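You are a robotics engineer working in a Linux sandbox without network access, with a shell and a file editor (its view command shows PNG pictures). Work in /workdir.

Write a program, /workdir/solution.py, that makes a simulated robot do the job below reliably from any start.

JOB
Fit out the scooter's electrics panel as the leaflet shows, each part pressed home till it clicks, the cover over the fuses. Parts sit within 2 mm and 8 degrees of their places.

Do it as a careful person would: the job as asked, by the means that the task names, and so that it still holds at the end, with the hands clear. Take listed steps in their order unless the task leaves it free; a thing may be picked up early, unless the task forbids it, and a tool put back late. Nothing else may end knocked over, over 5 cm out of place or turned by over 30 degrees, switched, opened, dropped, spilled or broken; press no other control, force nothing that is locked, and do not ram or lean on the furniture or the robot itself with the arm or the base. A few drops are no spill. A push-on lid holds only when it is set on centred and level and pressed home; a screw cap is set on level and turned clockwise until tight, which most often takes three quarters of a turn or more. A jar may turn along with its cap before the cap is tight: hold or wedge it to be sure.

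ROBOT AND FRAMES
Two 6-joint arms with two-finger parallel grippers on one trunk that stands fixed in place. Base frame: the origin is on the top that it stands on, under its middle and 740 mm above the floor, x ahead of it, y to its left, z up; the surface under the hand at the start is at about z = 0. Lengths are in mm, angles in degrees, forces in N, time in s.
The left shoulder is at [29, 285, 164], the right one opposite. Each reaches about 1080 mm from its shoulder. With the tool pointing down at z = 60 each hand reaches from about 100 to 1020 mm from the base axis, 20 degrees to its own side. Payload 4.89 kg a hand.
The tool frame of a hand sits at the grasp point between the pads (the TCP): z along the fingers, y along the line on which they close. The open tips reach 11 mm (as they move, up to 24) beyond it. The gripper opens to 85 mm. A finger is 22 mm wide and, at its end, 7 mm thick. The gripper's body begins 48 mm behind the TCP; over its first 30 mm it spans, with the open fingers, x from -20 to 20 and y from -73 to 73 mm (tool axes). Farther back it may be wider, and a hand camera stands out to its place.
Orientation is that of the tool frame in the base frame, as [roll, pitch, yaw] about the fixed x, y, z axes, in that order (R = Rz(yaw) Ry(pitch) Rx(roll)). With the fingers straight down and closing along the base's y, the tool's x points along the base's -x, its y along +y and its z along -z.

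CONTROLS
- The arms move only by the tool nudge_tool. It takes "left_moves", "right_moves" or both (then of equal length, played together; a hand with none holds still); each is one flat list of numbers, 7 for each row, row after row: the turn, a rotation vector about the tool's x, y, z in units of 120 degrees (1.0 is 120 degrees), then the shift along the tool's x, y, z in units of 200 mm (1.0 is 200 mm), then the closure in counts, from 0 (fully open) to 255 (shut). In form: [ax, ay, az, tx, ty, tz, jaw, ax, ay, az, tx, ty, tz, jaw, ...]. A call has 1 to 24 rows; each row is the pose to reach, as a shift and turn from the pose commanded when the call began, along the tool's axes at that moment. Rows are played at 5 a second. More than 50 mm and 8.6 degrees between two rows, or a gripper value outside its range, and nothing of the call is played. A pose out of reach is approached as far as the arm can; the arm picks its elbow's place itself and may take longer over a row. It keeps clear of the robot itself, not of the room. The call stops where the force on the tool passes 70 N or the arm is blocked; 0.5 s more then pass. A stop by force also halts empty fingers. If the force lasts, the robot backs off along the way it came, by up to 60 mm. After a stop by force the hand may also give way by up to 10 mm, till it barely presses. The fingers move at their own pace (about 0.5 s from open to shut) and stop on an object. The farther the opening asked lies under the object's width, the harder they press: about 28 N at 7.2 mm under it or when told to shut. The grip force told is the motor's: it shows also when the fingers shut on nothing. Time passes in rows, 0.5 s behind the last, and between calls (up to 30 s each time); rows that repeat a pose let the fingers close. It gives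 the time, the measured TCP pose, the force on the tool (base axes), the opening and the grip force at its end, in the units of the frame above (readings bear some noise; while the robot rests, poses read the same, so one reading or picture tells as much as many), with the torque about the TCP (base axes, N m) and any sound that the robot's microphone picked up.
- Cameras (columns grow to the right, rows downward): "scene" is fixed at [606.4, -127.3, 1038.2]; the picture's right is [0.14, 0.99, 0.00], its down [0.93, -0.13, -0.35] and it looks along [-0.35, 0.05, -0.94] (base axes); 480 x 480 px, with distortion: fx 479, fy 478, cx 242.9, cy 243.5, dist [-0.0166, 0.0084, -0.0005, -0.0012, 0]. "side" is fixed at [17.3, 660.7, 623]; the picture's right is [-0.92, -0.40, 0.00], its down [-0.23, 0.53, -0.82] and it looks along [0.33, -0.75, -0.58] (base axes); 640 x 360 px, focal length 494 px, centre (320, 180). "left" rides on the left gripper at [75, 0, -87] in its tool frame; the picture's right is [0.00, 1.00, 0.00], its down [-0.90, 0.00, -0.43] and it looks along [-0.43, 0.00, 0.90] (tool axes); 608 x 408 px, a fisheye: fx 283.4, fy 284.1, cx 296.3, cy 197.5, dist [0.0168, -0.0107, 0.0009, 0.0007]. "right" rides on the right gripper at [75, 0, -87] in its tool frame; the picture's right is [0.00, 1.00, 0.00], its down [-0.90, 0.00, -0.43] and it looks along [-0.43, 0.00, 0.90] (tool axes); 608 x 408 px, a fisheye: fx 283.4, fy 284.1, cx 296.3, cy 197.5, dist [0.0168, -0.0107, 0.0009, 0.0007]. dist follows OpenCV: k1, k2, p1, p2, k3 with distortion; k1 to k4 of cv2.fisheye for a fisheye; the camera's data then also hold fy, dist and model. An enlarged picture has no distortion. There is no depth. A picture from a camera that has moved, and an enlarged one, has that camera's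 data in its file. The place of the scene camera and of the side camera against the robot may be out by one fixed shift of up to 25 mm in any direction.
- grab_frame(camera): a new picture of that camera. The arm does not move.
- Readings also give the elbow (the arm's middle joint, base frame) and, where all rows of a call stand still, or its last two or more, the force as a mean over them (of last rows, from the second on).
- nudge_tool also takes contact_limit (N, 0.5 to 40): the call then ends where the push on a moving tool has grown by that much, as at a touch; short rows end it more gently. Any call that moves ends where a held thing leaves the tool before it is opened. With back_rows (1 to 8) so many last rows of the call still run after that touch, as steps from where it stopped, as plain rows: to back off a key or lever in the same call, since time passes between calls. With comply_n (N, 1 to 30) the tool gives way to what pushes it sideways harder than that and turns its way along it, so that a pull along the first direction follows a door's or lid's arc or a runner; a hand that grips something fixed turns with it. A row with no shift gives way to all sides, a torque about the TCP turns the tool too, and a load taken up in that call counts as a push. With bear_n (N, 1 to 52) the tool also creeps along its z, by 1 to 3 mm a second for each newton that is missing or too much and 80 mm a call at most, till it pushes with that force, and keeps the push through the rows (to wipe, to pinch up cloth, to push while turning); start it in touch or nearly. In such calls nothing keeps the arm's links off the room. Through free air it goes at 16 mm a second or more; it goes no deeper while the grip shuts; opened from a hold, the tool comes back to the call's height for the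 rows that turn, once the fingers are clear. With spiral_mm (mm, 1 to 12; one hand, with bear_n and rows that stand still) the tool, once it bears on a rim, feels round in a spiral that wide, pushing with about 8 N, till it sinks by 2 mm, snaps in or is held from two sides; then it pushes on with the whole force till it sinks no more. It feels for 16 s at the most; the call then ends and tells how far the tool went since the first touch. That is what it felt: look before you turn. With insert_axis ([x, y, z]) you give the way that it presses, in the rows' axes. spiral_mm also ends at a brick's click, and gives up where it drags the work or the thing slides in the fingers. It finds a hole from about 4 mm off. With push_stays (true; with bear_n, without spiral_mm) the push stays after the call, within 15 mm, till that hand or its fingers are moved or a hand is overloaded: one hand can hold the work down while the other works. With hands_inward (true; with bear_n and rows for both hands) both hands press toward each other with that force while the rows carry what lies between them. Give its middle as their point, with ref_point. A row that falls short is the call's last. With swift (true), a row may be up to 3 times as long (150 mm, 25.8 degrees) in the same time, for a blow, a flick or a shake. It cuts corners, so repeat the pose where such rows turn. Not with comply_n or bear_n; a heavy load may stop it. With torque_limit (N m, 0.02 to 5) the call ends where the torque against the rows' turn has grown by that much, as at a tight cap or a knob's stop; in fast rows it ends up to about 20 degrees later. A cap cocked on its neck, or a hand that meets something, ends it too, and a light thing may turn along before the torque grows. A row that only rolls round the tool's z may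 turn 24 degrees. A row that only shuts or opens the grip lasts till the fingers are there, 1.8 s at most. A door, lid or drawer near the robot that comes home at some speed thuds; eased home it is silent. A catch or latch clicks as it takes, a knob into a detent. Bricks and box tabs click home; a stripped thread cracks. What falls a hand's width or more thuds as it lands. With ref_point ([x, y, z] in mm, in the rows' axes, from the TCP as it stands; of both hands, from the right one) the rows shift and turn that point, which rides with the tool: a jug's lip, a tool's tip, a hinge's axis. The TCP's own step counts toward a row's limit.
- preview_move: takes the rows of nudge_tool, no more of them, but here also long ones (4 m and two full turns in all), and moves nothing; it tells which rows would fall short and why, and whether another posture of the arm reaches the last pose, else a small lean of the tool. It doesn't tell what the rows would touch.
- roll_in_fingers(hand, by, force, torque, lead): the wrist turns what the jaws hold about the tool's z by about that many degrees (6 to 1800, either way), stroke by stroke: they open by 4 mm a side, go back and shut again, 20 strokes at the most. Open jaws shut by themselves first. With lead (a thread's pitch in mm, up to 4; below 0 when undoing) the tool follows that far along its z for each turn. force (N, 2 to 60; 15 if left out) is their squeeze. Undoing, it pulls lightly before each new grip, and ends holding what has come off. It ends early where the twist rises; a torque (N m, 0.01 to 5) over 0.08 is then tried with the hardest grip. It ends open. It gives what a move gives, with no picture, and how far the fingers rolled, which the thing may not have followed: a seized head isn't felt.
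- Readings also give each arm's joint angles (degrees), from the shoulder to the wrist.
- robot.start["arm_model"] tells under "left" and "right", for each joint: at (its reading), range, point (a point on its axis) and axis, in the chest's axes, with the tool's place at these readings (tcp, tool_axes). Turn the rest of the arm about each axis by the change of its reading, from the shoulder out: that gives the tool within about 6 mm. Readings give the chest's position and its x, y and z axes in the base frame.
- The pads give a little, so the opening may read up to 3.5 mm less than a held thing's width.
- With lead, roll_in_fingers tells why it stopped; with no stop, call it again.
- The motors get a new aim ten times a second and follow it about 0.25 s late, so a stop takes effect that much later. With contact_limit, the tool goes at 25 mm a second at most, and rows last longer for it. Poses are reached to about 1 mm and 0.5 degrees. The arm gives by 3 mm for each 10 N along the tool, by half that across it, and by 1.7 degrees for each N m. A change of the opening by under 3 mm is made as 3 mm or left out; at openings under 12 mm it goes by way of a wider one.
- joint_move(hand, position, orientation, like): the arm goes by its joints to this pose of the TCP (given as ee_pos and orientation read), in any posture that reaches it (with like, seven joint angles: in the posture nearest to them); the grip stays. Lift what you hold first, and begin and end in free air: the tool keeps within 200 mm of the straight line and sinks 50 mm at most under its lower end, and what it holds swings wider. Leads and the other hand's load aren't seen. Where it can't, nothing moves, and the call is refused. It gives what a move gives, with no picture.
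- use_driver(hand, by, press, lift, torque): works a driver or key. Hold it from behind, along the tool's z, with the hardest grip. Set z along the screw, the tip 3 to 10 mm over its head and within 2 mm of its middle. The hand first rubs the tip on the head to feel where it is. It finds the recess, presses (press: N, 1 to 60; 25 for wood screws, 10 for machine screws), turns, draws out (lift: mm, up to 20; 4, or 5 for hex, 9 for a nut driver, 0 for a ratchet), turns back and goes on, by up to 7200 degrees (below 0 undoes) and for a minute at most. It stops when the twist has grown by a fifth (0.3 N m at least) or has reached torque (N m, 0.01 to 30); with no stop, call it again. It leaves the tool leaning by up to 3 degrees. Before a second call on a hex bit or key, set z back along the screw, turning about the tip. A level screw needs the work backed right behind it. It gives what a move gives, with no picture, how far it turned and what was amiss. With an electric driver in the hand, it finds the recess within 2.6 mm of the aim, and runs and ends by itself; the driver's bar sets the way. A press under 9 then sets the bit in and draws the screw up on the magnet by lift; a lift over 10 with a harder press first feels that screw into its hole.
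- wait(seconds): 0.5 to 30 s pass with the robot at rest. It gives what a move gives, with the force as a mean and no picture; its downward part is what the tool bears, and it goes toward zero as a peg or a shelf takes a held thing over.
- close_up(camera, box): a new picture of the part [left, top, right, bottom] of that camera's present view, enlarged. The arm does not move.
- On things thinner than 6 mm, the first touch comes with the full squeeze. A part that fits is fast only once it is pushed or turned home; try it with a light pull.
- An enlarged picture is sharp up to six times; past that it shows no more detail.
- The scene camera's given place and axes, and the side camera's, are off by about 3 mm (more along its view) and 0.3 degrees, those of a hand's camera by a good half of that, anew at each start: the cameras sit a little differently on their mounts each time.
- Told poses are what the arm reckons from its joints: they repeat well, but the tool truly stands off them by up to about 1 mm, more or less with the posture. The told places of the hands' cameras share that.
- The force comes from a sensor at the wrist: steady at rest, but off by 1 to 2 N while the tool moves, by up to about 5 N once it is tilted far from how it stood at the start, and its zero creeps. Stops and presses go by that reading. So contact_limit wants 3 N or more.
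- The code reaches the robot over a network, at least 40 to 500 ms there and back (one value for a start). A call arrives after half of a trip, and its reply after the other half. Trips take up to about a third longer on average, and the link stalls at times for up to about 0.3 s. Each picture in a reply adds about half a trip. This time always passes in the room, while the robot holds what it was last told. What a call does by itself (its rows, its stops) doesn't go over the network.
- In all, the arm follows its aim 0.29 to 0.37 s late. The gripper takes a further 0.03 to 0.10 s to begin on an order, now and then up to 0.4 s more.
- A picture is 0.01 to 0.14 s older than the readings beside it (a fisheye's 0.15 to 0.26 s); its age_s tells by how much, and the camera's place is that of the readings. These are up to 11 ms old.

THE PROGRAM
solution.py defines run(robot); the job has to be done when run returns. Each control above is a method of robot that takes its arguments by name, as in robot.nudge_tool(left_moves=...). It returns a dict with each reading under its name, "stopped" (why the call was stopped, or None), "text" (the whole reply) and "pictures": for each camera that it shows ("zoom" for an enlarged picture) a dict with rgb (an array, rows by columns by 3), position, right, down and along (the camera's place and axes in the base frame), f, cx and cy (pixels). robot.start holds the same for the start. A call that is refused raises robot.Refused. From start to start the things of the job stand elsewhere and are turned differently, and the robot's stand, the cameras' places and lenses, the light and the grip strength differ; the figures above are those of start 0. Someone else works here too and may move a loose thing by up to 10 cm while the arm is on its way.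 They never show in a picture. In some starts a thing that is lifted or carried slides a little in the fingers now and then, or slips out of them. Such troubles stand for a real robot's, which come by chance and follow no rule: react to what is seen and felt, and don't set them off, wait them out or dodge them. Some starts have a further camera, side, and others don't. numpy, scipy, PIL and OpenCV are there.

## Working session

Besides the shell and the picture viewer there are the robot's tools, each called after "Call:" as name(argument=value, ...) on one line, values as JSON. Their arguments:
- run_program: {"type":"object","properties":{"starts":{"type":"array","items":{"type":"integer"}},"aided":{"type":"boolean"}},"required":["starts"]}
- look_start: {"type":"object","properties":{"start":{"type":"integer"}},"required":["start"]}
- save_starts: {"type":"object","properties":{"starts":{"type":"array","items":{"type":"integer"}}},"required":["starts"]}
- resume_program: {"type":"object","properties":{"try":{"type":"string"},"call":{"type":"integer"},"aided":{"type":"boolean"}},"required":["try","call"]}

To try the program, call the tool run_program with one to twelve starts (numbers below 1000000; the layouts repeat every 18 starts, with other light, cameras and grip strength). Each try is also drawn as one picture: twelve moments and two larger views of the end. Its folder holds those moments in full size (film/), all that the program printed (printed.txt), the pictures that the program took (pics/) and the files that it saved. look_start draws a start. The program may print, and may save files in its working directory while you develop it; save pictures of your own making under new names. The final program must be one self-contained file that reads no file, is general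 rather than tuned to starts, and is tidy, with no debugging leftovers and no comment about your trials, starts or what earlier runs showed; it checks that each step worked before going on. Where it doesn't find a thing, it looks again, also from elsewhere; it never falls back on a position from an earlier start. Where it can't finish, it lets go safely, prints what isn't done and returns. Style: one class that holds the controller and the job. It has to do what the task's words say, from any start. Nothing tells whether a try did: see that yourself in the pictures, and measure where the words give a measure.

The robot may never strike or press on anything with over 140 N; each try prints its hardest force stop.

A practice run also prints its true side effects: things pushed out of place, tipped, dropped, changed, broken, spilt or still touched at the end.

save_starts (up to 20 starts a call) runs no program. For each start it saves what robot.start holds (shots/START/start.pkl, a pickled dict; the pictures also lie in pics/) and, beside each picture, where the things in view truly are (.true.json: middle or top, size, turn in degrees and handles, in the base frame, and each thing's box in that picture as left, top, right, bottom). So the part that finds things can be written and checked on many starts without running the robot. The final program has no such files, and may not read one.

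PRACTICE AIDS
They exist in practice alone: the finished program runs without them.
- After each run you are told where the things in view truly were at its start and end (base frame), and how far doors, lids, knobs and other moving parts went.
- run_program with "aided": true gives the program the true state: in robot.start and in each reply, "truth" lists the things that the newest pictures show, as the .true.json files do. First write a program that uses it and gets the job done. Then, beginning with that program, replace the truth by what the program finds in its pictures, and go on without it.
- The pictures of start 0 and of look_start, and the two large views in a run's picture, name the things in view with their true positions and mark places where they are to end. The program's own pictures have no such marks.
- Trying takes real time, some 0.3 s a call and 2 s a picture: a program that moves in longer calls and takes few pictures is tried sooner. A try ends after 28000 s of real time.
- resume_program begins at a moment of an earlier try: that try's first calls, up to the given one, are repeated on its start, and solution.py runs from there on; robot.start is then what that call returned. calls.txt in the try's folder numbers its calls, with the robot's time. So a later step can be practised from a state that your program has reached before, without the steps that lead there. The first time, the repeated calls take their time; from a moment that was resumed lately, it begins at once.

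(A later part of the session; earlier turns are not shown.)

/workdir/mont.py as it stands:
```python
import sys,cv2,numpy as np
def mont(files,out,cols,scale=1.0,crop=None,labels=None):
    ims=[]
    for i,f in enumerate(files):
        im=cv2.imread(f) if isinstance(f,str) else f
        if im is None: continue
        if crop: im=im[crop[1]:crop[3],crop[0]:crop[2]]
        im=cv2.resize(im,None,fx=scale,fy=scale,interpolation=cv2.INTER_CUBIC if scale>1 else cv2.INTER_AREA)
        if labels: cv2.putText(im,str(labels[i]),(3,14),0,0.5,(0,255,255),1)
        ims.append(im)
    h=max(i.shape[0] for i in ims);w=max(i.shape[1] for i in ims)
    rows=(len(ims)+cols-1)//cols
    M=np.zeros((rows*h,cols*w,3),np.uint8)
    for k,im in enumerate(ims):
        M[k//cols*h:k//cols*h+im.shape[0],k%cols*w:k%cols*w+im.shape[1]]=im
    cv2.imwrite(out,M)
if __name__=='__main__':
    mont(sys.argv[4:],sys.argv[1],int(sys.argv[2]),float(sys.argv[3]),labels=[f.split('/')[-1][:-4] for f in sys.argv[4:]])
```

```bash
cd /workdir && cat src/h_work.py; cat debug.py
```

```text
    # ------------------------------------------------------------ handling

    def approach(self, name):
        """Brings open fingers over a part. Gives the way to take it, or None where there is none."""
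        for _ in range(4):
            plan = self.plan_pick(name)
            if plan is None:
                return None
            self.travel(plan.hand, shift(z=HOVER) @ plan.tool, plan.grasp.width + plan.slack)
            self.track(plan.hand, name)
            fresh = self.pick_option(name, plan.hand, plan.grasp, self.loose[name].pose, self.room(name))
            if fresh.cost < plan.cost + 3 and np.less(apart(fresh.tool, plan.tool), 15).all():
                fresh.direct = plan.direct
                return fresh
        raise Setback("it lies otherwise than it seemed")

    def pick(self, name, plan):
        hand, width = plan.hand, plan.grasp.width
        self.jaws[hand] = width + plan.slack
        self.glide(hand, shift(z=HOVER - 5) @ plan.tool)
        self.loose[name].sure = False
        self.glide(hand, shift(z=5) @ plan.tool, contact_limit=7)
        self.settle(hand, plan.tool, contact_limit=7)
        self.set_jaws(hand, 0)
        self.leads[name] = self.loose.pop(name).pose[:3, 3]
        if not -4 < self.opening(hand) - width < 2:
            self.shunned.append((hand, plan.tool))
            self.set_jaws(hand, width + plan.slack)
            raise Setback("the fingers did not shut on it")
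        missed = (inverse(self.tool(hand)) @ plan.tool)[:3, 3] * [1, 0, 1]
        self.hold = Record(name=name, hand=hand, pose=shift(*missed) @ plan.held, width=width, direct=plan.direct,
                           plan=plan)
        self.rise(hand, HOVER)
        self.measure_hold()

    def touch(self, hand, tool, beyond):
        """Lowers the shut finger tips to a pose and `beyond` it, till they meet something."""
        self.shunned.append((hand, tool))
        self.settle(hand, shift(z=9) @ tool, contact_limit=7)
        self.play(hand, [shift(z=height) @ tool for height in range(7, -beyond - 1, -1)], contact_limit=4)

    def drag(self, name):
        """Pushes or draws a part that the fingers cannot get round into the open."""
        plan = self.plan_drag(name)
        if plan is None:
            del self.loose[name]
            raise Lost("the fingers cannot get at it")
        hand = plan.hand
        self.travel(hand, shift(z=HOVER) @ plan.tool, 0)
        self.leads[name] = self.loose.pop(name).pose[:3, 3] + plan.way
        self.missed.append(name)
        self.touch(hand, plan.tool, 5 if plan.on_top else 0)
        self.missed.pop()
        here = shift(z=-2.4 if plan.on_top else 1.3 * bool(self.now["stopped"])) @ self.tool(hand)
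        shares = [0, *np.linspace(0, 1, 12), 1, 1 - 2 / np.linalg.norm(plan.stroke)]
        self.play(hand, [shift(*share * plan.stroke) @ here for share in shares], contact_limit=20)
        self.rise(hand, HOVER)

    def seat_under(self, name):
        """The seat in which a part stands though it is not known to be fitted, or None."""
        for seat in seats_of(PARTS[name]):
            off = inverse(self.panel @ seat) @ self.loose[name].pose
            turned = apart(off, np.eye(4))[1] if not PARTS[name].solids[0].round else 0
            if np.hypot(*off[:2, 3]) < 3.5 and off[2, 3] < 6.5 and off[2, 2] > 0.97 and turned < 15:
                return seat
        return None

    def push_home(self, name, seat):
        """Presses a part that stands in its seat home with the shut finger tips. Tells whether it is home then."""
        room, fingers = self.room(name), finger_sweep(0, 0)
        options = [(cost + self.dislike(hand, tool) + self.crowding(hand, tool, fingers, room)
                    + self.crowding(hand, shift(z=HOVER) @ tool, fingers, room), hand, tool)
                   for cost, tool in fingertip_poses(PARTS[name], self.panel @ seat) if cost < 1.1 for hand in SIDE]
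        cost, hand, goal = min(options, key=lambda option: option[0])
        if cost > SHUNNED_COST:
            return False
        self.travel(hand, shift(z=HOVER) @ goal, 0)
        self.touch(hand, shift(z=2) @ goal, 5)
        home = self.press(hand, goal) or abs(self.tool(hand)[2, 3] - goal[2, 3]) < 2
        self.rise(hand, HOVER)
        return home

    def let_go(self, slack):
        hand, self.hold = self.hold.hand, None
        self.set_jaws(hand, self.opening(hand) + slack)
        self.rise(hand, HOVER)

    def lay_down(self):
        """Lays the held part where the next grip can seat it, or else where it was."""
        hold, room, part = self.hold, self.room(), PARTS[self.hold.name]
        rests = self.good_rests(hold.name, self.tool(hold.hand)[:3, 3], room)
        rest = self.rest_option(hold.name, hold.hand, hold.pose, hold.width, rests, room)
        if rest.cost == np.inf:
            rest = Record(pose=hold.plan.tool @ hold.plan.held, slack=hold.plan.slack)
        self.travel(hold.hand, shift(z=HOVER) @ rest.pose @ inverse(hold.pose))
        sure = self.measure_hold() and part.kind == "fuse" and abs(rest.pose[2, 2]) < 0.5
        goal = rest.pose @ inverse(hold.pose)
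        self.glide(hold.hand, shift(z=28) @ goal)
        self.play(hold.hand, [shift(z=z) @ goal for z in (23, 18, 13, 8, 5, *np.arange(3, -16, -1.2))], contact_limit=5)
        self.loose[hold.name] = Record(pose=rest.pose, score=0.5, sure=sure)
        self.regripped.append(hold.name)
        self.shunned.append((hold.hand, goal))
        self.let_go(rest.slack)

    def press(self, hand, goal):
        """Pushes down to a pose and past it till something clicks, and eases off again. Tells whether it clicked."""
        free, force = np.array(self.now[hand + "_wrist_force"]), np.zeros(3)
        for step in (max(self.tool(hand)[2, 3] - goal[2, 3] - 5, 2), 4.5, *[3] * 6):
            here, way = self.tool(hand), np.array([*np.clip(0.2 * force[:2], -1, 1), -step])
            reply = self.play(hand, [shift(*share * way) @ here for share in (0.34, 0.67, 1, 1)])
            force, off = self.now[hand + "_wrist_force"] - free, self.tool(hand)[:3, 3] - goal[:3, 3]
            clicked = "snap" in reply["text"] or "click" in reply["text"]
            if (clicked or reply["stopped"] or off[2] < -3 or np.hypot(*off[:2]) > 4
                    or force[2] > np.interp(off[2], (3.5, 6.5), (36, 13))):
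                break
        self.play(hand, [shift(*0.15 * force[:2], max(force[2] - 2, 0) / 3.5) @ self.tool(hand)] * 2)
        return clicked

    def insert(self, seat):
        """Plugs the held part in; where it does not go in, tries beside that place."""
        hold, hand, part = self.hold, self.hold.hand, PARTS[self.hold.name]
        goal = self.panel @ seat.pose @ inverse(hold.pose)
        self.travel(hand, shift(z=SEAT_HOVER) @ goal)
        hold.direct = False
        for along, across, twist in TRIES:
            if twist and not part.solids[0].round:
                continue
            doubtful = not self.measure_hold() and any((along, across, twist))
            slid = np.linalg.norm(middle_of(part, hold.pose) - middle_of(part, hold.plan.held))
            seated = shift(z=2.5) @ self.panel @ seat.pose @ inverse(hold.pose)
            barred = slid > 3 and self.crowding(hand, seated, finger_sweep(hold.width, 0), self.room()) == np.inf
            if doubtful or barred or slid > 13 or abs(self.opening(hand) - hold.width) > 4:
                raise Setback("it has shifted in the fingers")
            panel, stride = self.measure_panel(), 0.75 if part.kind == "fuse" else 1.0
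            aside = apply(turn("z", bearing(self.tool(hand)[:3, 1])), [across, along, 0]) * stride
            goal = shift(*aside) @ panel @ seat.pose @ turn("z", twist) @ inverse(hold.pose)
            self.settle(hand, shift(z=SOCKET_DEPTH + 4) @ goal, contact_limit=7)
            if self.press(hand, goal):
                self.fitted[hold.name] = seat.pose
                self.panel = shift(*(panel @ seat.pose - self.panel @ seat.pose)[:2, 3] / 3) @ self.panel
                self.let_go(seat.slack)
                if not self.seen_in_seat(hand, hold.name, 0.2):
                    self.unseat(hold.name)
                    raise Setback("it has not stayed in its seat")
                return
            self.rise(hand, 10)
            self.glide(hand, shift(z=SEAT_HOVER) @ goal)
        self.shunned.append((hand, goal))
        raise Setback("it does not click home")

    def unseat(self, name):
        """Notes that a fitted part has come out."""
        self.leads[name] = (self.panel @ self.fitted.pop(name))[:3, 3]

    def review(self):
        """Finds out which fitted part was heard to come out: by looking, or else by pressing each one home anew."""
        self.popped = False
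        names = [name for name in self.fitted if PARTS[name].kind != "fuse" or "fuse cover" not in self.fitted]
        for name in names:
            if lookout := self.viewpoint(middle_of(PARTS[name], self.panel @ self.fitted[name]), 200, name=name):
                self.travel(*lookout, OPEN)
                if not self.seen_in_seat(lookout[0], name, 0.4):
                    self.unseat(name)
        for name in names * all(name in self.fitted for name in names):
            if not self.push_home(name, self.fitted[name]):
                self.unseat(name)

    def recover(self):
        """Lifts a hand that has got stuck low down."""
        for hand in SIDE:
            if self.tool(hand)[2, 3] < 75:
                with contextlib.suppress(Setback):
                    self.rise(hand, 35)

    # ------------------------------------------------------------ the job

    def advance(self, name):
        """Takes the next step with a part."""
        hold = self.hold
        if hold:
            seat = self.seat_option(hold.name, hold.hand, hold.pose, hold.width, self.room())
            if hold.name == name and hold.direct and seat.cost < np.inf:
                self.insert(seat)
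            else:
                self.lay_down()
        elif self.popped:
            self.review()
        elif name not in self.loose:
            self.find(name)
        elif not self.loose[name].sure:
            self.inspect(name)
        elif (seat := self.seat_under(name)) is not None and self.push_home(name, seat):
            del self.loose[name]
            self.fitted[name] = seat
        elif plan := self.approach(name):
            self.pick(name, plan)
        else:
            self.drag(name)

    def fit_part(self, name):
        standstills = 0
        for _ in range(45):
            began = self.now["t"]
            try:
                self.advance(name)
            except Setback as setback:
                print(f"{name}: {setback}")
                self.recover()
                standstills += self.now["t"] == began
                if isinstance(setback, Lost) or standstills > 4:
                    return
            if name in self.fitted and not self.popped:
                return

    def stand_down(self):
        """Puts away what is still held and takes both hands clear."""
        for _ in range(4):
            try:
                if self.hold:
                    self.lay_down()
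                for hand in SIDE:
                    self.travel(hand, PARK[hand])
                return
            except Setback:
                self.recover()

    def run(self):
        try:
            self.survey()
        except Setback as setback:
            print(f"Nothing is done: {setback}.")
            return
        failures = dict.fromkeys(PARTS, 0)
        for _ in range(3 * len(PARTS)):
            due = [name for name in PARTS if name not in self.fitted]
            if any(PARTS[name].kind == "fuse" for name in due):
                due = [name for name in due if PARTS[name].kind != "cover"]
            # The leaflet's order is left only for a part that has failed twice; it gets one more turn at the end.
            name = min(due, key=lambda name: max(failures[name], 1), default=None)
            if name is None or failures[name] > 2:
                break
            self.fit_part(name)
            failures[name] += name not in self.fitted
        self.stand_down()
        for name in PARTS:
            if name not in self.fitted:
                print(f"Not done: the {name} is not fitted.")


def run(robot):
    PanelJob(robot).run()


# ================= development logging (not part of the final program)
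import os, pickle, re, time, traceback
np.set_printoptions(precision=2, suppress=True, linewidth=200, legacy='1.25')
LOG = open('log.txt', 'w'); COUNT = [0, 0]; JOB = [None]
def log(*a): _print('[%d %.0f]' % (COUNT[1], JOB[0].now['t']), re.sub(r'array|\s+(?=[\s\]])|(?<=\[)\s+', '', ' '.join(map(str, a))) if a[0] != 'CRASH' else a[1], file=LOG, flush=True)
def tilt_of(T): return round(np.degrees(np.arccos(min(1, -T[2, 2]))))
def snap(v, items, tag):
    im = v.rgb[..., ::-1].copy()
    for solids, pose, bl in items:
        if pose is not None:
            for p in outline(v, solids, pose, bl).pixels: cv2.circle(im, tuple(np.round(p * 16).astype(int)), 14, (0, 255, 0), -1, cv2.LINE_AA, 4)
    cv2.imwrite('d%03d_%s.jpg' % (COUNT[1], tag.replace(' ', '_')), im)
def keep(s): pickle.dump({k: v for k, v in vars(s).items() if k not in ('robot', 'last', 'lenses', 'now')} | {'now': {k: v for k, v in s.now.items() if k != 'pictures'}}, open('s%03d.pkl' % COUNT[1], 'wb'))
def wrap(name):
    def deco(f):
        old = getattr(PanelJob, name); setattr(PanelJob, name, lambda s, *a, **k: f(s, lambda *b, **c: old(s, *b, **c), *a, **k))
    return deco
@wrap('call')
def _(s, old, control, **k):
    JOB[0] = s; COUNT[1] += 1; r = old(control, **k)
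    extra = [l for l in r['text'].split('\n') if not l.startswith(('left', 'right', 't:', 'chest'))]
    if control == 'preview_move' or r.get('stopped') or any('heard' in l for l in extra): log('  reply', r.get('stopped'), [l for l in extra if 'heard' in l or not r.get('stopped')])
    if getattr(s, 'verbose', 0) and control == 'nudge_tool':
        h = 'left' if 'left_moves' in k else 'right'; log('    ', np.array(r[h + '_ee_pos']), 'F', np.array(r[h + '_wrist_force']), 'op', r[h + '_opening'])
    return r
@wrap('view')
def _(s, old, hand, p):
    v = s.last = old(hand, p); v.tool = s.tool(hand); v.hand = hand; v.opening = s.opening(hand)
    pickle.dump(Record(**{**vars(v), 'rgb': cv2.imencode('.png', v.rgb)[1]}), open('v%03d.pkl' % COUNT[1], 'wb')); return v
@wrap('calibrate')
def _(s, old, hand): old(hand); log('mount', hand, s.mounts[hand])
@wrap('survey')
def _(s, old):
    old(); log('SURVEY panel', s.panel[:3, 3], round(bearing(s.panel[:3, 0]), 2), 'block', s.block[:2, 3], 'leaf', s.tall_things[0][0][:3, 3], 'edges', np.array(s.edges), 'missing', [n for n in PARTS if n not in s.loose])
_recognise = recognise; SEEN = []
def recognise(view, chart, part, *a, **k):
    r = _recognise(view, chart, part, *a, **k); SEEN.append(([n for n, p in PARTS.items() if p is part][0], r)); return r
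_fit = fit; FITS = [None]
def fit(*a, **k): FITS[0] = _fit(*a, **k); return FITS[0]
@wrap('identify')
def _(s, old, hand, names, point, radius, *a):
    SEEN.clear(); ok = old(hand, names, point, radius, *a); R = sorted(SEEN, key=lambda x: -x[1].score); n, r = R[0]
    log('identify', ok, point[:2].round(), round(radius), [(m, round(x.score, 2)) for m, x in R[:2]], r.pose is not None and (r.pose[:3, 3].round(1), r.pose[2, 2].round(1), round(r.share, 2)))
    snap(s.last, [(PARTS[n].solids, r.pose, ())], 'id ' + n); return ok
@wrap('advance')
def _(s, old, name): keep(s); old(name)
@wrap('inspect')
def _(s, old, name):
    P = s.loose[name].pose; old(name); log('inspected', name, np.array(apart(P, s.loose[name].pose)))
@wrap('find')
def _(s, old, name): log('FIND', name); old(name)
@wrap('route')
def _(s, old, hand, goal):
    t = time.process_time(); r = old(hand, goal); t = time.process_time() - t
    if t > 2: log('slow route %.1fs' % t, len(r))
    return r
@wrap('plan_pick')
def _(s, old, name):
    t = time.process_time(); p = old(name)
    log('PLAN', name, p and (p.hand, 'direct' if p.direct else 'relay', 'tilt', tilt_of(p.tool), 'camera', 'top' if p.tool[2, 0] > 0 else 'low', 'w', float(p.grasp.width), 'slack', p.slack, round(p.total, 1)), '%.1fs' % (time.process_time() - t)); return p
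@wrap('track')
def _(s, old, hand, name):
    P = s.loose[name].pose
    try: old(hand, name)
    except Setback:
        log('track FAILED'); snap(s.last, [(PARTS[name].solids, P, ())], 'gone ' + name); raise
    r = s.loose[name]; log('track', r.pose[:3, 3], 'moved', np.array(apart(P, r.pose)), 'score %.2f edges %.2f' % (r.score, getattr(r, 'edges', -1)), 'up', r.pose[2, :3]); snap(s.last, [(PARTS[name].solids, r.pose, ())], 'at ' + name)
@wrap('set_jaws')
def _(s, old, hand, o):
    old(hand, o)
    if o == 0: log('shut', s.opening(hand), s.now[hand + '_grip_force'], 'F', np.array(s.now[hand + '_wrist_force']))
@wrap('measure_hold')
def _(s, old, *a, **k):
    H = s.hold.pose; ok = old(*a, **k); c = PARTS[s.hold.name].solids[0].centre
    r = _fit([s.last], PARTS[s.hold.name].solids, s.tool(s.hold.hand) @ s.hold.pose, [0] * 6, reach=1)
    log('hold', apply(s.hold.pose, c) - apply(H, c), rotation_vector(s.hold.pose @ inverse(H)), 'score %.2f share %.2f' % (r.score, r.share), 'tilt', tilt_of(s.tool(s.hold.hand)), 'camera', 'top' if s.tool(s.hold.hand)[2, 0] > 0 else 'low')
    snap(s.last, [(PARTS[s.hold.name].solids, s.tool(s.hold.hand) @ s.hold.pose, ())], 'hold ' + s.hold.name); return ok
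@wrap('measure_panel')
def _(s, old):
    P = old(); log('panel off', P[:3, 3] - s.panel[:3, 3], round(bearing(P[:3, 0]), 2))
    snap(s.last, [(PARTS[s.hold.name].solids, s.tool(s.hold.hand) @ s.hold.pose, ()), (PANEL, P, ())], 'panel ' + s.hold.name)
    return P
@wrap('seen_in_seat')
def _(s, old, hand, name, least):
    r = old(hand, name, least); f = FITS[0]; log('SEAT', name, r, 'score %.2f share %.2f' % (f.score, f.share), 'off', (inverse(s.panel @ s.fitted[name]) @ f.pose)[:3, 3])
    snap(s.last, [(PARTS[name].solids, f.pose, ())], 'seat ' + name); return r
@wrap('press')
def _(s, old, hand, goal, *a, **k):
    log('press to', goal[:3, 3], 'F', np.array(s.now[hand + '_wrist_force'])); s.verbose = 1
    try: r = old(hand, goal, *a, **k)
    finally: s.verbose = 0
    log('PRESSED', s.hold and s.hold.name, r); return r
@wrap('drag')
def _(s, old, name):
    log('DRAG', name, s.loose[name].pose[:3, 3]); s.verbose = 1
    try: old(name)
    finally: s.verbose = 0
@wrap('lay_down')
def _(s, old, *a):
    n = s.hold.name; old(*a); log('laid', n, s.loose[n].pose[:3, 3] if n in s.loose else None)
_pinpoint = pinpoint
def pinpoint(views, part, point, *a):
    t = time.process_time(); r = _pinpoint(views, part, point, *a); s = JOB[0]; name = [n for n, p in PARTS.items() if p is part][0]
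    tr = [x for x in s.now.get('truth', []) if x.get('name') == name]; lo, hi = bounds(part.solids); mid = apply(r.pose, (lo + hi) / 2)
    log('PINPOINT', name, 'asked', point.round(), 'at', mid.round(1), 'panel', apply(inverse(s.panel), mid).round(), 'up', r.pose[2, :3], 'score %.2f edges %.2f share %.2f' % (r.score, r.edges, r.share), tr and ('TRUE', tr[0]['centre'], tr[0]['tilt']), '%.0fs' % (time.process_time() - t))
    for k, v in enumerate(views): snap(v, [(part.solids, r.pose, ())], 'pin%d %s' % (k, name))
    pickle.dump(dict(views=[Record(**{**{k: x for k, x in vars(v).items() if k != 'tones'}, 'rgb': cv2.imencode('.png', v.rgb)[1]}) for v in views], name=name, point=point, args=a, truth=tr), open('p%03d.pkl' % COUNT[1], 'wb')); keep(s)
    return r
@wrap('push_home')
def _(s, old, name, seat): log('PUSH HOME', name); r = old(name, seat); log('home', r); return r
@wrap('plan_drag')
def _(s, old, name):
    t = time.process_time(); p = old(name); log('drag plan', p and (p.hand, 'top' if p.on_top else 'side', 'tilt', tilt_of(p.tool), 'way', p.way, 'cost %.1f total %.1f' % (p.cost, p.total)), '%.0fs' % (time.process_time() - t)); return p
@wrap('review')
def _(s, old): log('REVIEW'); old(); log('reviewed', list(s.fitted))
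_print = print
def print(*a, **k):
    log('!!', *a); _print(*a, **k)
_run = run
def run(robot):
    try: _run(robot)
    except Exception: log('CRASH', traceback.format_exc()); _print('CRASH', traceback.format_exc()[-600:])
    log('END cpu %.0f' % time.process_time())
```

```bash
cd /workdir && cat lg.sh; grep -n -E "PRESSED|!!|REVIEW|reviewed|heard|SEAT|PLAN|PUSH|home|laid|hold|panel off" runs/023_start409/log.txt | cut -c1-170 | sed -n 1,140p
```

```text
#!/bin/bash
# lg.sh run from to : log lines with call numbers in [from,to]
sed 's/np.float64//g; s/array//g' runs/$1/log.txt | awk -v a=${2:-0} -v b=${3:-99999} '{n=substr($1,2)+0} /^\[/ && n>=a && n<=b' | cut -c1-${W:-150}
19:[37 78] PLAN starter relay ('left', 'direct', 'tilt', 45, 'camera', 'top', 'w', 28.0, 'slack', 13, 0.9) 0.6s
22:[48 100] hold [-0.35 -0.29 0.96] [-0.01 0.45 0.03] score 0.80 share 0.64 tilt 45 camera top
23:[51 109] hold [-1.13 0.84 0.13] [-0.02 0.23 0.03] score 0.90 share 0.63 tilt 46 camera low
24:[52 109] panel off [0.3 -0.61 0.22] 0.16
28:[58 121]  reply None ['heard: snap']
31:[59 123] PRESSED starter relay True
32:[62 126] SEAT starter relay True score 0.80 share 0.81 off [-0.46 -1.42 0.05]
35:[65 133] PLAN lamp relay ('left', 'relay', 'tilt', 15, 'camera', 'low', 'w', 36.5, 'slack', 13, 4.1) 3.7s
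38:[77 160] hold [-1.14 -0.28 1.04] [0.1 0.71 -0.09] score 0.77 share 0.70 tilt 15 camera low
39:[79 168] hold [0.54 0.01 -0.57] [0.02 0.85 -0.04] score 0.79 share 0.72 tilt 16 camera low
41:[83 177] laid lamp relay [177.5 250. 14.]
44:[86 182] PLAN lamp relay ('left', 'direct', 'tilt', 45, 'camera', 'top', 'w', 28.0, 'slack', 13, 0.9) 0.5s
47:[97 201] hold [-0.26 -0.3 0.68] [0.01 0.29 0.01] score 0.84 share 0.63 tilt 45 camera top
48:[99 207] hold [-1.3 0.12 0.81] [-0.01 -0.17 0.03] score 0.92 share 0.63 tilt 45 camera low
49:[100 207] panel off [1.81 1.14 -0.27] -0.05
54:[107 221]  reply None ['heard: snap']
57:[108 223] PRESSED lamp relay True
58:[111 227] SEAT lamp relay True score 0.89 share 0.81 off [0.72 -1.11 -0.89]
61:[114 234] PLAN flasher relay ('left', 'direct', 'tilt', 30, 'camera', 'top', 'w', 30.0, 'slack', 13, 1.5) 0.6s
64:[125 256] hold [-0.34 0.15 1.27] [0.02 0.64 -0.05] score 0.65 share 0.74 tilt 30 camera top
65:[127 263] hold [-2.05 -0.7 2.92] [-2.56 0.13 -1.53] score 0.76 share 0.78 tilt 60 camera low
66:[128 263] panel off [0.96 0.17 -0.13] 0.05
71:[132 272] PRESSED flasher relay False
72:[135 275] hold [0.24 0.26 -0.79] [-0.02 1.12 -0.07] score 0.82 share 0.79 tilt 61 camera low
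73:[136 275] panel off [0.93 0.18 -0.09] 0.01
78:[140 284] PRESSED flasher relay False
79:[143 287] hold [-0.07 0.32 -1.11] [-0.43 -0.26 -0.31] score 0.80 share 0.78 tilt 62 camera low
80:[144 287] panel off [0.82 0.41 -0.01] 0.05
85:[150 299] PRESSED flasher relay False
86:[153 302] hold [-1.1 -0.31 -0.66] [0.02 0.3 -0.18] score 0.66 share 0.81 tilt 61 camera low
87:[154 302] panel off [0.78 0.02 0.07] 0.01
92:[160 314] PRESSED flasher relay False
93:[163 317] hold [-0.73 -0.05 -0.91] [-0.42 -1.26 -0.34] score 0.63 share 0.78 tilt 62 camera low
94:[164 317] panel off [0.92 0.29 0.01] -0.04
99:[170 329] PRESSED flasher relay False
100:[173 332] hold [-2.14 -0.03 0.94] [1.44 -1.26 0.75] score 0.54 share 0.76 tilt 61 camera low
101:[174 332] panel off [1.04 -0.06 0.02] -0.01
105:[179 342] PRESSED flasher relay False
106:[182 345] hold [0.2 0.28 -0.5] [0.92 0.4 0.45] score 0.59 share 0.77 tilt 60 camera low
107:[183 345] panel off [1.09 0.34 -0.12] 0.04
111:[187 353] PRESSED flasher relay False
112:[190 356] hold [-0.95 0.25 0.69] [0.51 -0.81 0.27] score 0.52 share 0.72 tilt 60 camera low
113:[191 356] panel off [1.06 0.27 0.] 0.05
117:[196 366] PRESSED flasher relay False
118:[199 369] hold [-0.67 0.15 -2.57] [0.2 -0.74 0.17] score 0.51 share 0.71 tilt 59 camera low
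119:[200 369] panel off [0.79 0.65 0.1] 0.09
123:[205 379] PRESSED flasher relay False
124:[208 382] hold [0.56 0. 2.13] [0.03 -0.13 0.07] score 0.57 share 0.70 tilt 58 camera low
125:[209 382] panel off [0.76 -0.08 0.1] 0.05
129:[214 392] PRESSED flasher relay False
130:[217 395] hold [-2.44 0.42 2.72] [0.01 0.51 0.03] score 0.54 share 0.77 tilt 58 camera low
131:[218 395] panel off [0.73 0.43 -0.02] -0.03
135:[223 405] PRESSED flasher relay False
136:[226 408] hold [0.21 -0.01 0.19] [0.15 1.19 0.16] score 0.48 share 0.79 tilt 59 camera low
137:[227 408] panel off [0.73 0.38 -0.17] 0.02
142:[233 420] PRESSED flasher relay False
143:[236 423] hold [-1.62 -0.35 -3.01] [-0.03 -0.33 0.07] score 0.59 share 0.68 tilt 60 camera low
144:[237 423] panel off [0.9 0.4 0.02] 0.05
148:[242 433] PRESSED flasher relay False
149:[245 436] hold [0.37 -0.45 -0.05] [-0.07 -0.26 0.11] score 0.66 share 0.75 tilt 60 camera low
150:[246 436] panel off [0.88 0.3 -0.01] 0.07
155:[252 448] PRESSED flasher relay False
156:[255 451] hold [3.15 -0.24 -4.07] [17.81 -0.09 10.63] score 0.64 share 0.75 tilt 59 camera low
157:[256 451] panel off [0.91 0.36 0.05] 0.03
162:[262 463] PRESSED flasher relay False
163:[265 466] hold [-0.43 0.61 -1.21] [0.4 -1.94 0.35] score 0.64 share 0.70 tilt 59 camera low
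164:[266 466] panel off [0.74 1. 0.14] 0.09
169:[272 478] PRESSED flasher relay False
170:[275 480] hold [0.54 1.17 -0.88] [-15.25 0.45 -9.71] score 0.59 share 0.70 tilt 57 camera low
171:[276 480] panel off [0.51 1.01 -0.16] 0.07
176:[282 492] PRESSED flasher relay False
177:[284 495] !! flasher relay: it does not click home
178:[287 507] hold [-0.16 -0.43 -0.98] [15.7 0.73 9.87] score 0.79 share 0.74 tilt 33 camera top
180:[291 517] laid flasher relay [200. 274.5 15.]
183:[294 521] PLAN flasher relay ('left', 'direct', 'tilt', 45, 'camera', 'top', 'w', 30.0, 'slack', 13, 0.9) 0.5s
186:[305 542] hold [-0.58 0.36 1.42] [-0.59 -0.25 -0.63] score 0.72 share 0.66 tilt 45 camera top
187:[308 551] hold [-0.76 -0.45 -0.28] [-0.12 0.34 -0.17] score 0.82 share 0.64 tilt 45 camera low
188:[309 551] panel off [-0.86 1.87 0.3] -0.06
193:[316 565]  reply None ['heard: snap']
196:[317 567] PRESSED flasher relay True
197:[320 570] SEAT flasher relay True score 0.72 share 0.77 off [0.63 -1.99 -0.06]
200:[323 579] PLAN voltage regulator ('right', 'direct', 'tilt', 15, 'camera', 'low', 'w', 46.0, 'slack', 13, 0.1) 0.6s
203:[334 599] hold [-0.46 0.25 0.36] [-0.38 -1.53 0.25] score 0.85 share 0.85 tilt 15 camera low
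204:[336 603] hold [-0.51 -0.53 -0.28] [-0.19 0.09 -0.09] score 0.83 share 0.81 tilt 14 camera low
205:[337 603] panel off [-0.86 0.49 -0.52] -0.22
211:[345 619]  reply None ['heard: snap']
214:[346 621] PRESSED voltage regulator True
215:[349 624] SEAT voltage regulator True score 0.83 share 1.00 off [0.42 -0.99 -1.22]
218:[352 630] PLAN ignition unit ('right', 'direct', 'tilt', 0, 'camera', 'top', 'w', 56.0, 'slack', 13, 0.0) 0.6s
221:[363 648] hold [-0.43 0.25 0.35] [-0. 1. 0.] score 0.88 share 0.77 tilt 0 camera top
222:[365 654] hold [0.29 0.28 0.91] [-0.02 -1.3 0.04] score 0.95 share 0.77 tilt 1 camera low
223:[366 654] panel off [-0.47 0.79 -0.28] -0.24
230:[375 671]  reply None ['heard: snap']
233:[376 673] PRESSED ignition unit True
234:[379 677] SEAT ignition unit True score 0.96 share 1.00 off [0.06 0.68 -1.64]
237:[383 686] PLAN diode pack ('left', 'direct', 'tilt', 30, 'camera', 'top', 'w', 22.0, 'slack', 13, 3.0) 0.2s
240:[394 705] hold [-1.03 -0.16 1.5] [0. 0.06 -0.01] score 0.86 share 0.81 tilt 30 camera top
241:[397 714] hold [-0.4 0.6 -0.87] [-0.02 0.65 0.03] score 0.89 share 0.73 tilt 60 camera low
242:[398 714] panel off [-2.95 -1.15 0.11] -0.28
247:[405 728]  reply None ['heard: snap']
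250:[406 730] PRESSED diode pack True
251:[409 733] SEAT diode pack True score 0.62 share 0.67 off [0.37 0.63 0.76]
252:[409 733] PLAN green fuse ('right', 'direct', 'tilt', 60, 'camera', 'top', 'w', 19.1, 'slack', 13, 2.6) 0.6s
255:[422 761] hold [-0.02 0.64 -0.01] [-0.02 -0.02 0.02] score 0.76 share 0.71 tilt 60 camera top
256:[424 768] hold [0.33 -0.33 0.23] [-0.01 0. 0.02] score 0.75 share 0.72 tilt 60 camera top
258:[428 777] laid green fuse [425. -338. 2.6]
259:[428 777] PLAN green fuse ('right', 'relay', 'tilt', 0, 'camera', 'low', 'w', 19.1, 'slack', 13, 6.7) 5.8s
262:[436 796] hold [-0.23 0.07 -0.13] [-0.01 0.07 0.01] score 0.88 share 0.76 tilt 0 camera low
263:[438 804] hold [-0.17 -0.11 -0.11] [0. 0.06 -0.] score 0.88 share 0.76 tilt 0 camera low
265:[442 813] laid green fuse [431.5 -336.26 2.6]
266:[442 813] PLAN green fuse ('right', 'direct', 'tilt', 60, 'camera', 'top', 'w', 19.1, 'slack', 13, 2.6) 0.4s
269:[452 831] hold [0.23 -0.05 0.17] [0. -0.04 -0.] score 0.83 share 0.72 tilt 60 camera top
270:[455 842] hold [0.23 0.01 0.14] [0. 0.04 0.] score 0.90 share 0.72 tilt 30 camera low
271:[456 842] panel off [0.63 0.54 -0.67] -0.14
276:[463 856]  reply None ['heard: snap']
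279:[464 857] PRESSED green fuse True
280:[467 861] SEAT green fuse True score 0.92 share 0.82 off [0.52 0.32 -0.91]
281:[467 861] PLAN yellow fuse ('right', 'relay', 'tilt', 30, 'camera', 'low', 'w', 19.1, 'slack', 13, 6.5) 5.2s
284:[477 883] hold [0.35 0.41 0.22] [-0.02 0.14 0.04] score 0.93 share 0.76 tilt 30 camera low
285:[479 891] hold [0.04 0.06 0.03] [-0.02 0.07 0.04] score 0.92 share 0.76 tilt 30 camera low
287:[483 900] laid yellow fuse [338.74 -218.5 2.6]
288:[483 900] PLAN yellow fuse ('right', 'direct', 'tilt', 60, 'camera', 'top', 'w', 19.1, 'slack', 13, 2.6) 0.5s
291:[493 918] hold [-0.08 0.5 -0.05] [-0.02 -0.02 0.02] score 0.89 share 0.71 tilt 60 camera top
292:[496 927] hold [0.17 -0.29 0.11] [-0. 0.02 0.01] score 0.90 share 0.72 tilt 30 camera low
293:[497 927] panel off [0.43 0.56 -0.77] -0.17
303:[508 948] PRESSED yellow fuse False
304:[511 951] hold [0.47 0.05 0.27] [-0.01 0.22 0.01] score 0.78 share 0.72 tilt 30 camera low
305:[512 951] panel off [0.61 0.53 -0.58] -0.15
314:[523 972]  reply None ['heard: snap']
316:[523 972] PRESSED yellow fuse False
317:[524 973]  reply None ['heard: pop']
318:[526 974] hold [0.05 -0. -0.01] [-0.03 0.14 0.05] score 0.82 share 0.72 tilt 30 camera low
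319:[527 974] panel off [0.16 0.55 -0.66] -0.16
323:[533 986]  reply None ['heard: snap']
326:[534 988] PRESSED yellow fuse True
327:[537 991] SEAT yellow fuse True score 0.74 share 0.82 off [-0.06 -0.1 -0.97]
328:[537 991] REVIEW
329:[541 1002] SEAT starter relay True score 0.88 share 1.00 off [0.75 -0.2 -0.88]
330:[543 1004] SEAT lamp relay True score 0.89 share 1.00 off [-0.41 -0.76 -1.46]
331:[545 1007] SEAT flasher relay True score 0.86 share 1.00 off [-0.44 0.14 -0.82]
```

```bash
cd /workdir && W=170 ./lg.sh 023_start409 497 760 | grep -v -E "^\[[0-9]+ [0-9]+\] (track|shut|identify|inspected)" | sed -n 1,150p
```

```text
[497 927] panel off [0.43 0.56 -0.77] -0.17
[500 934] press to [275.11 73.65 57.87] F [-1.7 1.5 0.2]
[501 935]  [274.9 73.9 63.8] F [-3. -0.9 5.1] op 18.9
[502 937]  [274.7 74. 61.8] F [-2.7 1.6 9.7] op 18.9
[503 939]  [275. 73.8 59.5] F [-2.8 1.1 11.3] op 18.9
[504 941]  [275. 73.8 59.4] F [-0.9 -2.4 19.9] op 18.9
[505 943]  [275.1 73.9 59.4] F [-4.7 -3.6 28.4] op 18.9
[506 945]  [275. 73.8 59.4] F [-0.8 -0.4 35.2] op 18.9
[507 946]  [275. 73.8 59.4] F [-4.9 -2. 44.] op 18.9
[508 948]  [274.8 73.4 59.6] F [2.3 8.3 9.8] op 18.9
[508 948] PRESSED yellow fuse False
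[511 951] hold [0.47 0.05 0.27] [-0.01 0.22 0.01] score 0.78 share 0.72 tilt 30 camera low
[512 951] panel off [0.61 0.53 -0.58] -0.15
[515 957] press to [275.24 74.48 58.45] F [-2.1 1.5 -0.2]
[516 959]  [274.8 74.1 63.9] F [-1.6 1.8 0.4] op 18.9
[517 961]  [274.8 74.5 59.7] F [-2.3 1.2 1.8] op 18.9
[518 963]  [274.9 74.5 59.5] F [-2.9 -0.6 10.] op 18.9
[519 965]  [274.9 74.5 59.5] F [-3.8 -2.6 18.9] op 18.9
[520 966]  [274.9 74.5 59.5] F [-3.9 -2.1 26.8] op 18.9
[521 968]  [274.9 74.5 59.5] F [-3.5 -1.1 34.5] op 18.9
[522 970]  [274.9 74.5 59.4] F [-3.7 -0.2 42.5] op 18.9
[523 972]  reply None ['heard: snap']
[523 972]  [274.6 73.7 58.5] F [-0.1 4. 7.9] op 18.9
[523 972] PRESSED yellow fuse False
[524 973]  reply None ['heard: pop']
[526 974] hold [0.05 -0. -0.01] [-0.03 0.14 0.05] score 0.82 share 0.72 tilt 30 camera low
[527 974] panel off [0.16 0.55 -0.66] -0.16
[530 981] press to [274.8 72.41 58.34] F [-1.8 1.7 0.3]
[531 983]  [274.3 72.6 64.5] F [-2.6 0.5 4.3] op 18.9
[532 985]  [274.3 72.7 62.1] F [-3.3 -0.8 10.] op 18.9
[533 986]  reply None ['heard: snap']
[533 986]  [274.5 72.8 57.7] F [-2.1 2.1 7.1] op 18.9
[534 988]  [274.5 72.7 57.7] F [-1.4 3.9 3.3] op 18.9
[534 988] PRESSED yellow fuse True
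[537 991] SEAT yellow fuse True score 0.74 share 0.82 off [-0.06 -0.1 -0.97]
[537 991] REVIEW
[541 1002] SEAT starter relay True score 0.88 share 1.00 off [0.75 -0.2 -0.88]
[543 1004] SEAT lamp relay True score 0.89 share 1.00 off [-0.41 -0.76 -1.46]
[545 1007] SEAT flasher relay True score 0.86 share 1.00 off [-0.44 0.14 -0.82]
[547 1010] SEAT voltage regulator True score 0.74 share 1.00 off [-1.58 0.98 -2.37]
[549 1012] SEAT ignition unit True score 0.92 share 1.00 off [1.46 -0.53 -2.12]
[551 1015] SEAT diode pack True score 0.91 share 1.00 off [-1.34 1.09 -0.4]
[553 1017] SEAT green fuse True score 0.88 share 0.78 off [1.34 -1.06 -0.28]
[555 1019] SEAT yellow fuse True score 0.87 share 0.78 off [0.79 -1.4 0.1]
[555 1019] PUSH HOME starter relay
[561 1034]  reply stopped in row 12 (left hand): the force on the tool changed by as much as was asked; the commanded pose now lies on the row's line, as far along as the
[561 1034] press to [355.15 124.95 85.32] F [-0.1 -0.2 0.6]
[562 1036]  [355. 125.4 85.2] F [-1.1 0. 5.7] op 0.0
[563 1038]  [354.8 125.1 84.4] F [-1. 0.8 15.7] op 0.0
[564 1040]  [354.8 125.1 84.4] F [-1.9 1.4 21.2] op 0.0
[565 1042]  [354.9 125. 84.3] F [-3.8 2.8 29.4] op 0.0
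[566 1043]  [354.8 125.3 84.2] F [-3.6 -0.1 36.7] op 0.0
[567 1045]  [354.3 125.6 84.4] F [4.4 -3.6 12.3] op 0.0
[567 1045] PRESSED None False
[568 1046] home True
[568 1046] PUSH HOME lamp relay
[573 1058]  reply stopped in row 13 (left hand): the force on the tool changed by as much as was asked; the commanded pose now lies on the row's line, as far along as the
[573 1058] press to [354.95 69.95 85.32] F [-0.2 -0.7 0.5]
[574 1060]  [354.8 69.7 84.6] F [-1.5 0.4 5.2] op 0.0
[575 1062]  [355. 69.4 84.5] F [-3.4 1.8 15.7] op 0.0
[576 1064]  [354.9 69.5 84.4] F [-3.2 0.1 23.] op 0.0
[577 1066]  [354.8 69.6 84.4] F [-3. 0.5 30.1] op 0.0
[578 1068]  [354.8 69.5 84.3] F [-4.1 1.6 38.] op 0.0
[579 1069]  [354.4 69.8 84.5] F [2.9 -2.6 11.4] op 0.0
[579 1069] PRESSED None False
[580 1071] home True
[580 1071] PUSH HOME flasher relay
[585 1082]  reply stopped in row 13 (left hand): the force on the tool changed by as much as was asked; the commanded pose now lies on the row's line, as far along as the
[585 1082] press to [354.76 14.95 89.32] F [-0.1 -0.4 0.6]
[586 1084]  [355.2 14.5 88.6] F [-0.9 0.7 5.1] op 0.0
[587 1086]  [355.3 14.3 88.4] F [-0.9 1.4 14.9] op 0.0
[588 1088]  [355.4 14.4 88.3] F [-2.9 0.3 22.2] op 0.0
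[589 1090]  [355.3 14.4 88.2] F [-1.7 0.9 29.3] op 0.0
[590 1092]  [355.3 14.3 88.2] F [-3.3 2.3 36.9] op 0.0
[591 1093]  [354.8 14.7 88.4] F [3.6 -2.6 11.7] op 0.0
[591 1093] PRESSED None False
[592 1095] home True
[592 1095] PUSH HOME voltage regulator
[597 1107]  reply stopped in row 13 (left hand): the force on the tool changed by as much as was asked; the commanded pose now lies on the row's line, as far along as the
[597 1107] press to [279.48 -61.78 79.52] F [0.2 0. 0.8]
[598 1109]  [279.8 -62. 78.8] F [-0.9 1.1 5.3] op 0.0
[599 1111]  [279.9 -62. 78.6] F [-2.5 3.5 15.2] op 0.0
[600 1113]  [279.7 -61.8 78.4] F [-1.9 1.6 22.2] op 0.0
[601 1114]  [279.8 -61.9 78.1] F [-3.1 3.2 29.3] op 0.0
[602 1116]  [279.8 -62. 77.6] F [-1.2 3.9 34.1] op 0.0
[603 1118]  [279.6 -61.5 77.] F [-3.3 2.5 40.1] op 0.0
[604 1120]  [279.8 -61.9 78.4] F [3.7 -4.6 15.5] op 0.0
[604 1120] PRESSED None False
[605 1121] home True
[605 1121] PUSH HOME ignition unit
[610 1133]  reply stopped in row 13 (left hand): the force on the tool changed by as much as was asked; the commanded pose now lies on the row's line, as far along as the
[610 1133] press to [354.51 -55.05 79.32] F [-0.2 -0.7 0.3]
[611 1135]  [354.1 -54.8 78.6] F [-1.3 0.3 4.6] op 0.0
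[612 1137]  [354.1 -54.8 78.6] F [-3.6 2.8 14.8] op 0.0
[613 1139]  [354.1 -54.7 78.6] F [-3.2 0.8 21.2] op 0.0
[614 1140]  [354.1 -54.7 78.5] F [-1.9 1.4 27.5] op 0.0
[615 1142]  [354.1 -54.7 78.5] F [-3.2 2.8 35.] op 0.0
[616 1144]  [354. -54.7 78.5] F [-2.4 0.5 41.6] op 0.0
[617 1146]  [354. -54.6 78.6] F [3.4 -5.6 14.6] op 0.0
[617 1146] PRESSED None False
[618 1147] home True
[618 1147] PUSH HOME diode pack
[623 1159]  reply stopped in row 13 (left hand): the force on the tool changed by as much as was asked; the commanded pose now lies on the row's line, as far along as the
[623 1159] press to [274.69 -4.76 77.32] F [-0.2 -0.8 0.2]
[624 1161]  [275.1 -3.9 77.7] F [-1.6 0.3 5.] op 0.0
[625 1163]  [274.9 -3.9 76.4] F [0.4 1.3 12.2] op 0.0
[626 1165]  [275. -4.1 76.2] F [-0.9 3. 20.5] op 0.0
[627 1166]  [275.1 -3.8 76.] F [-3.4 1.9 28.3] op 0.0
[628 1168]  [275. -3.7 75.9] F [-2.4 2.3 35.6] op 0.0
[629 1170]  [275. -3.6 75.9] F [-4.3 0.8 42.9] op 0.0
[630 1172]  [274.7 -3.1 76.] F [3.1 -5. 11.] op 0.0
[630 1172] PRESSED None False
[631 1173] home True
[631 1173] PUSH HOME green fuse
[636 1185]  reply stopped in row 13 (left hand): the force on the tool changed by as much as was asked; the commanded pose now lies on the row's line, as far along as the
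[636 1185] press to [274.81 29.24 68.32] F [0.3 -0.9 0.6]
[637 1187]  [275.1 29.2 67.5] F [-0.6 -0.2 4.8] op 0.0
[638 1189]  [274.7 28.4 66.7] F [-0.1 0.5 12.4] op 0.0
[639 1191]  [274.7 28.7 66.5] F [-2. -0.2 20.5] op 0.0
[640 1192]  [274.8 28.3 66.2] F [-3.4 0.7 28.] op 0.0
[641 1194]  [274.7 27.8 65.9] F [-2.8 0.9 35.9] op 0.0
[642 1196]  [274.6 27.9 65.9] F [-1.7 -0.4 40.7] op 0.0
[643 1198]  [274.6 29.3 66.5] F [4.1 -1.4 14.4] op 0.0
[643 1198] PRESSED None False
[644 1199] home True
[644 1199] PUSH HOME yellow fuse
[651 1219]  reply stopped in row 13 (right hand): the force on the tool changed by as much as was asked; the commanded pose now lies on the row's line, as far along as th
[651 1219] press to [274.89 53.24 68.32] F [-0.2 0.4 1.2]
[652 1221]  [275.2 53.4 67.4] F [-1. -0.1 5.5] op 0.0
[653 1223]  [274.9 53.6 66.9] F [-2. -0.1 15.] op 0.0
[654 1225]  [274.7 53.9 66.7] F [-0.5 -0.6 20.3] op 0.0
[655 1227]  [274.7 54.2 66.2] F [-0.6 0. 27.1] op 0.0
[656 1228]  [274.7 54.7 65.8] F [-2.3 -0.2 34.1] op 0.0
[657 1230]  [274.7 57. 65.4] F [-2.5 2.8 39.7] op 0.0
[658 1232]  [274.6 54.2 66.6] F [2. 0.6 16.9] op 0.0
[658 1232] PRESSED None False
[659 1233] home True
[659 1233] reviewed ['starter relay', 'lamp relay', 'flasher relay', 'voltage regulator', 'ignition unit', 'diode pack', 'green fuse', 'yellow fuse']
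[659 1233] PLAN blue fuse ('right', 'direct', 'tilt', 60, 'camera', 'top', 'w', 19.1, 'slack', 13, 3.1) 0.5s
[670 1253] hold [0.33 0.05 0.26] [0.01 -0.09 -0.01] score 0.84 share 0.72 tilt 60 camera top
[673 1263] hold [0.22 -0.18 0.13] [0.01 0.05 -0.01] score 0.91 share 0.72 tilt 30 camera low
[674 1263] panel off [0.24 0.23 -0.63] -0.17
[677 1270] press to [275.38 97.04 59.12] F [-1.5 1. 0.2]
[678 1272]  [275.3 97.2 65.7] F [-2.4 1.2 5.6] op 18.9
[679 1274]  [275.5 97.6 63.2] F [-2.7 0.6 11.] op 18.9
[680 1275]  reply None ['heard: snap']
[680 1275]  [275.2 97.3 59.] F [-2. 2.5 6.7] op 18.9
[681 1277]  [275.1 97.3 59.] F [-0.4 0.1 4.1] op 18.9
[681 1277] PRESSED blue fuse True
[684 1281] SEAT blue fuse True score 0.81 share 0.82 off [0.29 -0.13 -0.54]
```

```bash
cd /workdir && W=170 ./lg.sh 023_start409 125 162; ls runs/023_start409 | grep -E "^d1[23][0-9]"
```

```text
[125 256] hold [-0.34 0.15 1.27] [0.02 0.64 -0.05] score 0.65 share 0.74 tilt 30 camera top
[127 263] hold [-2.05 -0.7 2.92] [-2.56 0.13 -1.53] score 0.76 share 0.78 tilt 60 camera low
[128 263] panel off [0.96 0.17 -0.13] 0.05
[129 267] press to [332.01 17.72 61.58] F [0.8 -0.8 2.5]
[130 269]  [332.1 17.8 69.4] F [1.4 -0.2 11.] op 30.1
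[131 271]  [332.9 17.8 68.8] F [4.1 -0.6 21.9] op 30.1
[132 272]  [333.4 17.6 68.9] F [2.5 -0.5 8.] op 30.1
[132 272] PRESSED flasher relay False
[135 275] hold [0.24 0.26 -0.79] [-0.02 1.12 -0.07] score 0.82 share 0.79 tilt 61 camera low
[136 275] panel off [0.93 0.18 -0.09] 0.01
[137 279] press to [332.36 15.67 60.95] F [1.2 -0.9 2.9]
[138 281]  [332.4 15.6 68.5] F [1.5 -0.4 8.7] op 30.1
[139 283]  [333.6 15.9 67.7] F [4.9 0.1 21.7] op 30.1
[140 284]  [333.7 15.8 68.] F [4. -2.1 9.5] op 30.1
[140 284] PRESSED flasher relay False
[143 287] hold [-0.07 0.32 -1.11] [-0.43 -0.26 -0.31] score 0.80 share 0.78 tilt 62 camera low
[144 287] panel off [0.82 0.41 -0.01] 0.05
[147 294] press to [333.65 19.08 60.56] F [0.9 -0.9 1.9]
[148 296]  [333.7 19.7 68.2] F [1.4 -0.6 9.1] op 30.1
[149 298]  [335. 19.8 67.] F [5.4 -0.6 17.7] op 30.1
[150 299]  [335.4 19.7 67.1] F [2. -0.3 7.4] op 30.1
[150 299] PRESSED flasher relay False
[153 302] hold [-1.1 -0.31 -0.66] [0.02 0.3 -0.18] score 0.66 share 0.81 tilt 61 camera low
[154 302] panel off [0.78 0.02 0.07] 0.01
[157 309] press to [332. 17.6 59.23] F [1.3 -0.9 2.2]
[158 311]  [332. 18.2 67.2] F [1.6 -0.3 10.7] op 30.1
[159 312]  [332.8 18.2 66.4] F [5.8 -1.4 21.7] op 30.1
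[160 314]  [332.8 18.3 66.6] F [3.1 -1.1 5.3] op 30.1
[160 314] PRESSED flasher relay False
d125_hold_flasher_relay.jpg
d127_hold_flasher_relay.jpg
d128_panel_flasher_relay.jpg
d135_hold_flasher_relay.jpg
d136_panel_flasher_relay.jpg
```

```bash
cd /workdir && R=runs/023_start409; ls $R | grep -E "^d(11[0-9]|12[0-9]|255|256|275|287|305|308)" ; python mont.py v/m1.png 3 0.8 $R/d118*.jpg $R/d125*.jpg $R/d127*.jpg $R/d135*.jpg $R/d255*.jpg $R/d287*.jpg 2>&1 | tail -1; grep -n "TRIES" -A4 src/e_grasp.py | head -20
```

```text
d111_seat_lamp_relay.jpg
d114_id_flasher_relay.jpg
d117_at_flasher_relay.jpg
d125_hold_flasher_relay.jpg
d127_hold_flasher_relay.jpg
d128_panel_flasher_relay.jpg
d255_hold_flasher_relay.jpg
d256_panel_flasher_relay.jpg
d275_hold_flasher_relay.jpg
d287_hold_flasher_relay.jpg
d305_hold_flasher_relay.jpg
d308_hold_flasher_relay.jpg
[ WARN:0@0.007] global loadsave.cpp:275 findDecoder imread_('runs/023_start409/d118*.jpg'): can't open/read file: check file path/integrity
9:TRIES = [(0, 0, 0), (0, 0, 4), (0, 0, -4), (1.4, 0, 0), (-1.4, 0, 0), (0, 1.2, 0), (0, -1.2, 0), (0, 0, 8), (0, 0, -8),
10-         (2.8, 0, 0), (-2.8, 0, 0), (1.4, 1.2, 0), (-1.4, -1.2, 0), (1.4, -1.2, 0), (-1.4, 1.2, 0), (4.2, 0, 0),
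11-         (-4.2, 0, 0)]
12-# Places round the panel by which a part may be carried.
13-BYPASS = [(x, y, z) for x in (-135, 135) for y in (-215, -90, 0, 50, 100, 215) for z in (62, 95)]
```

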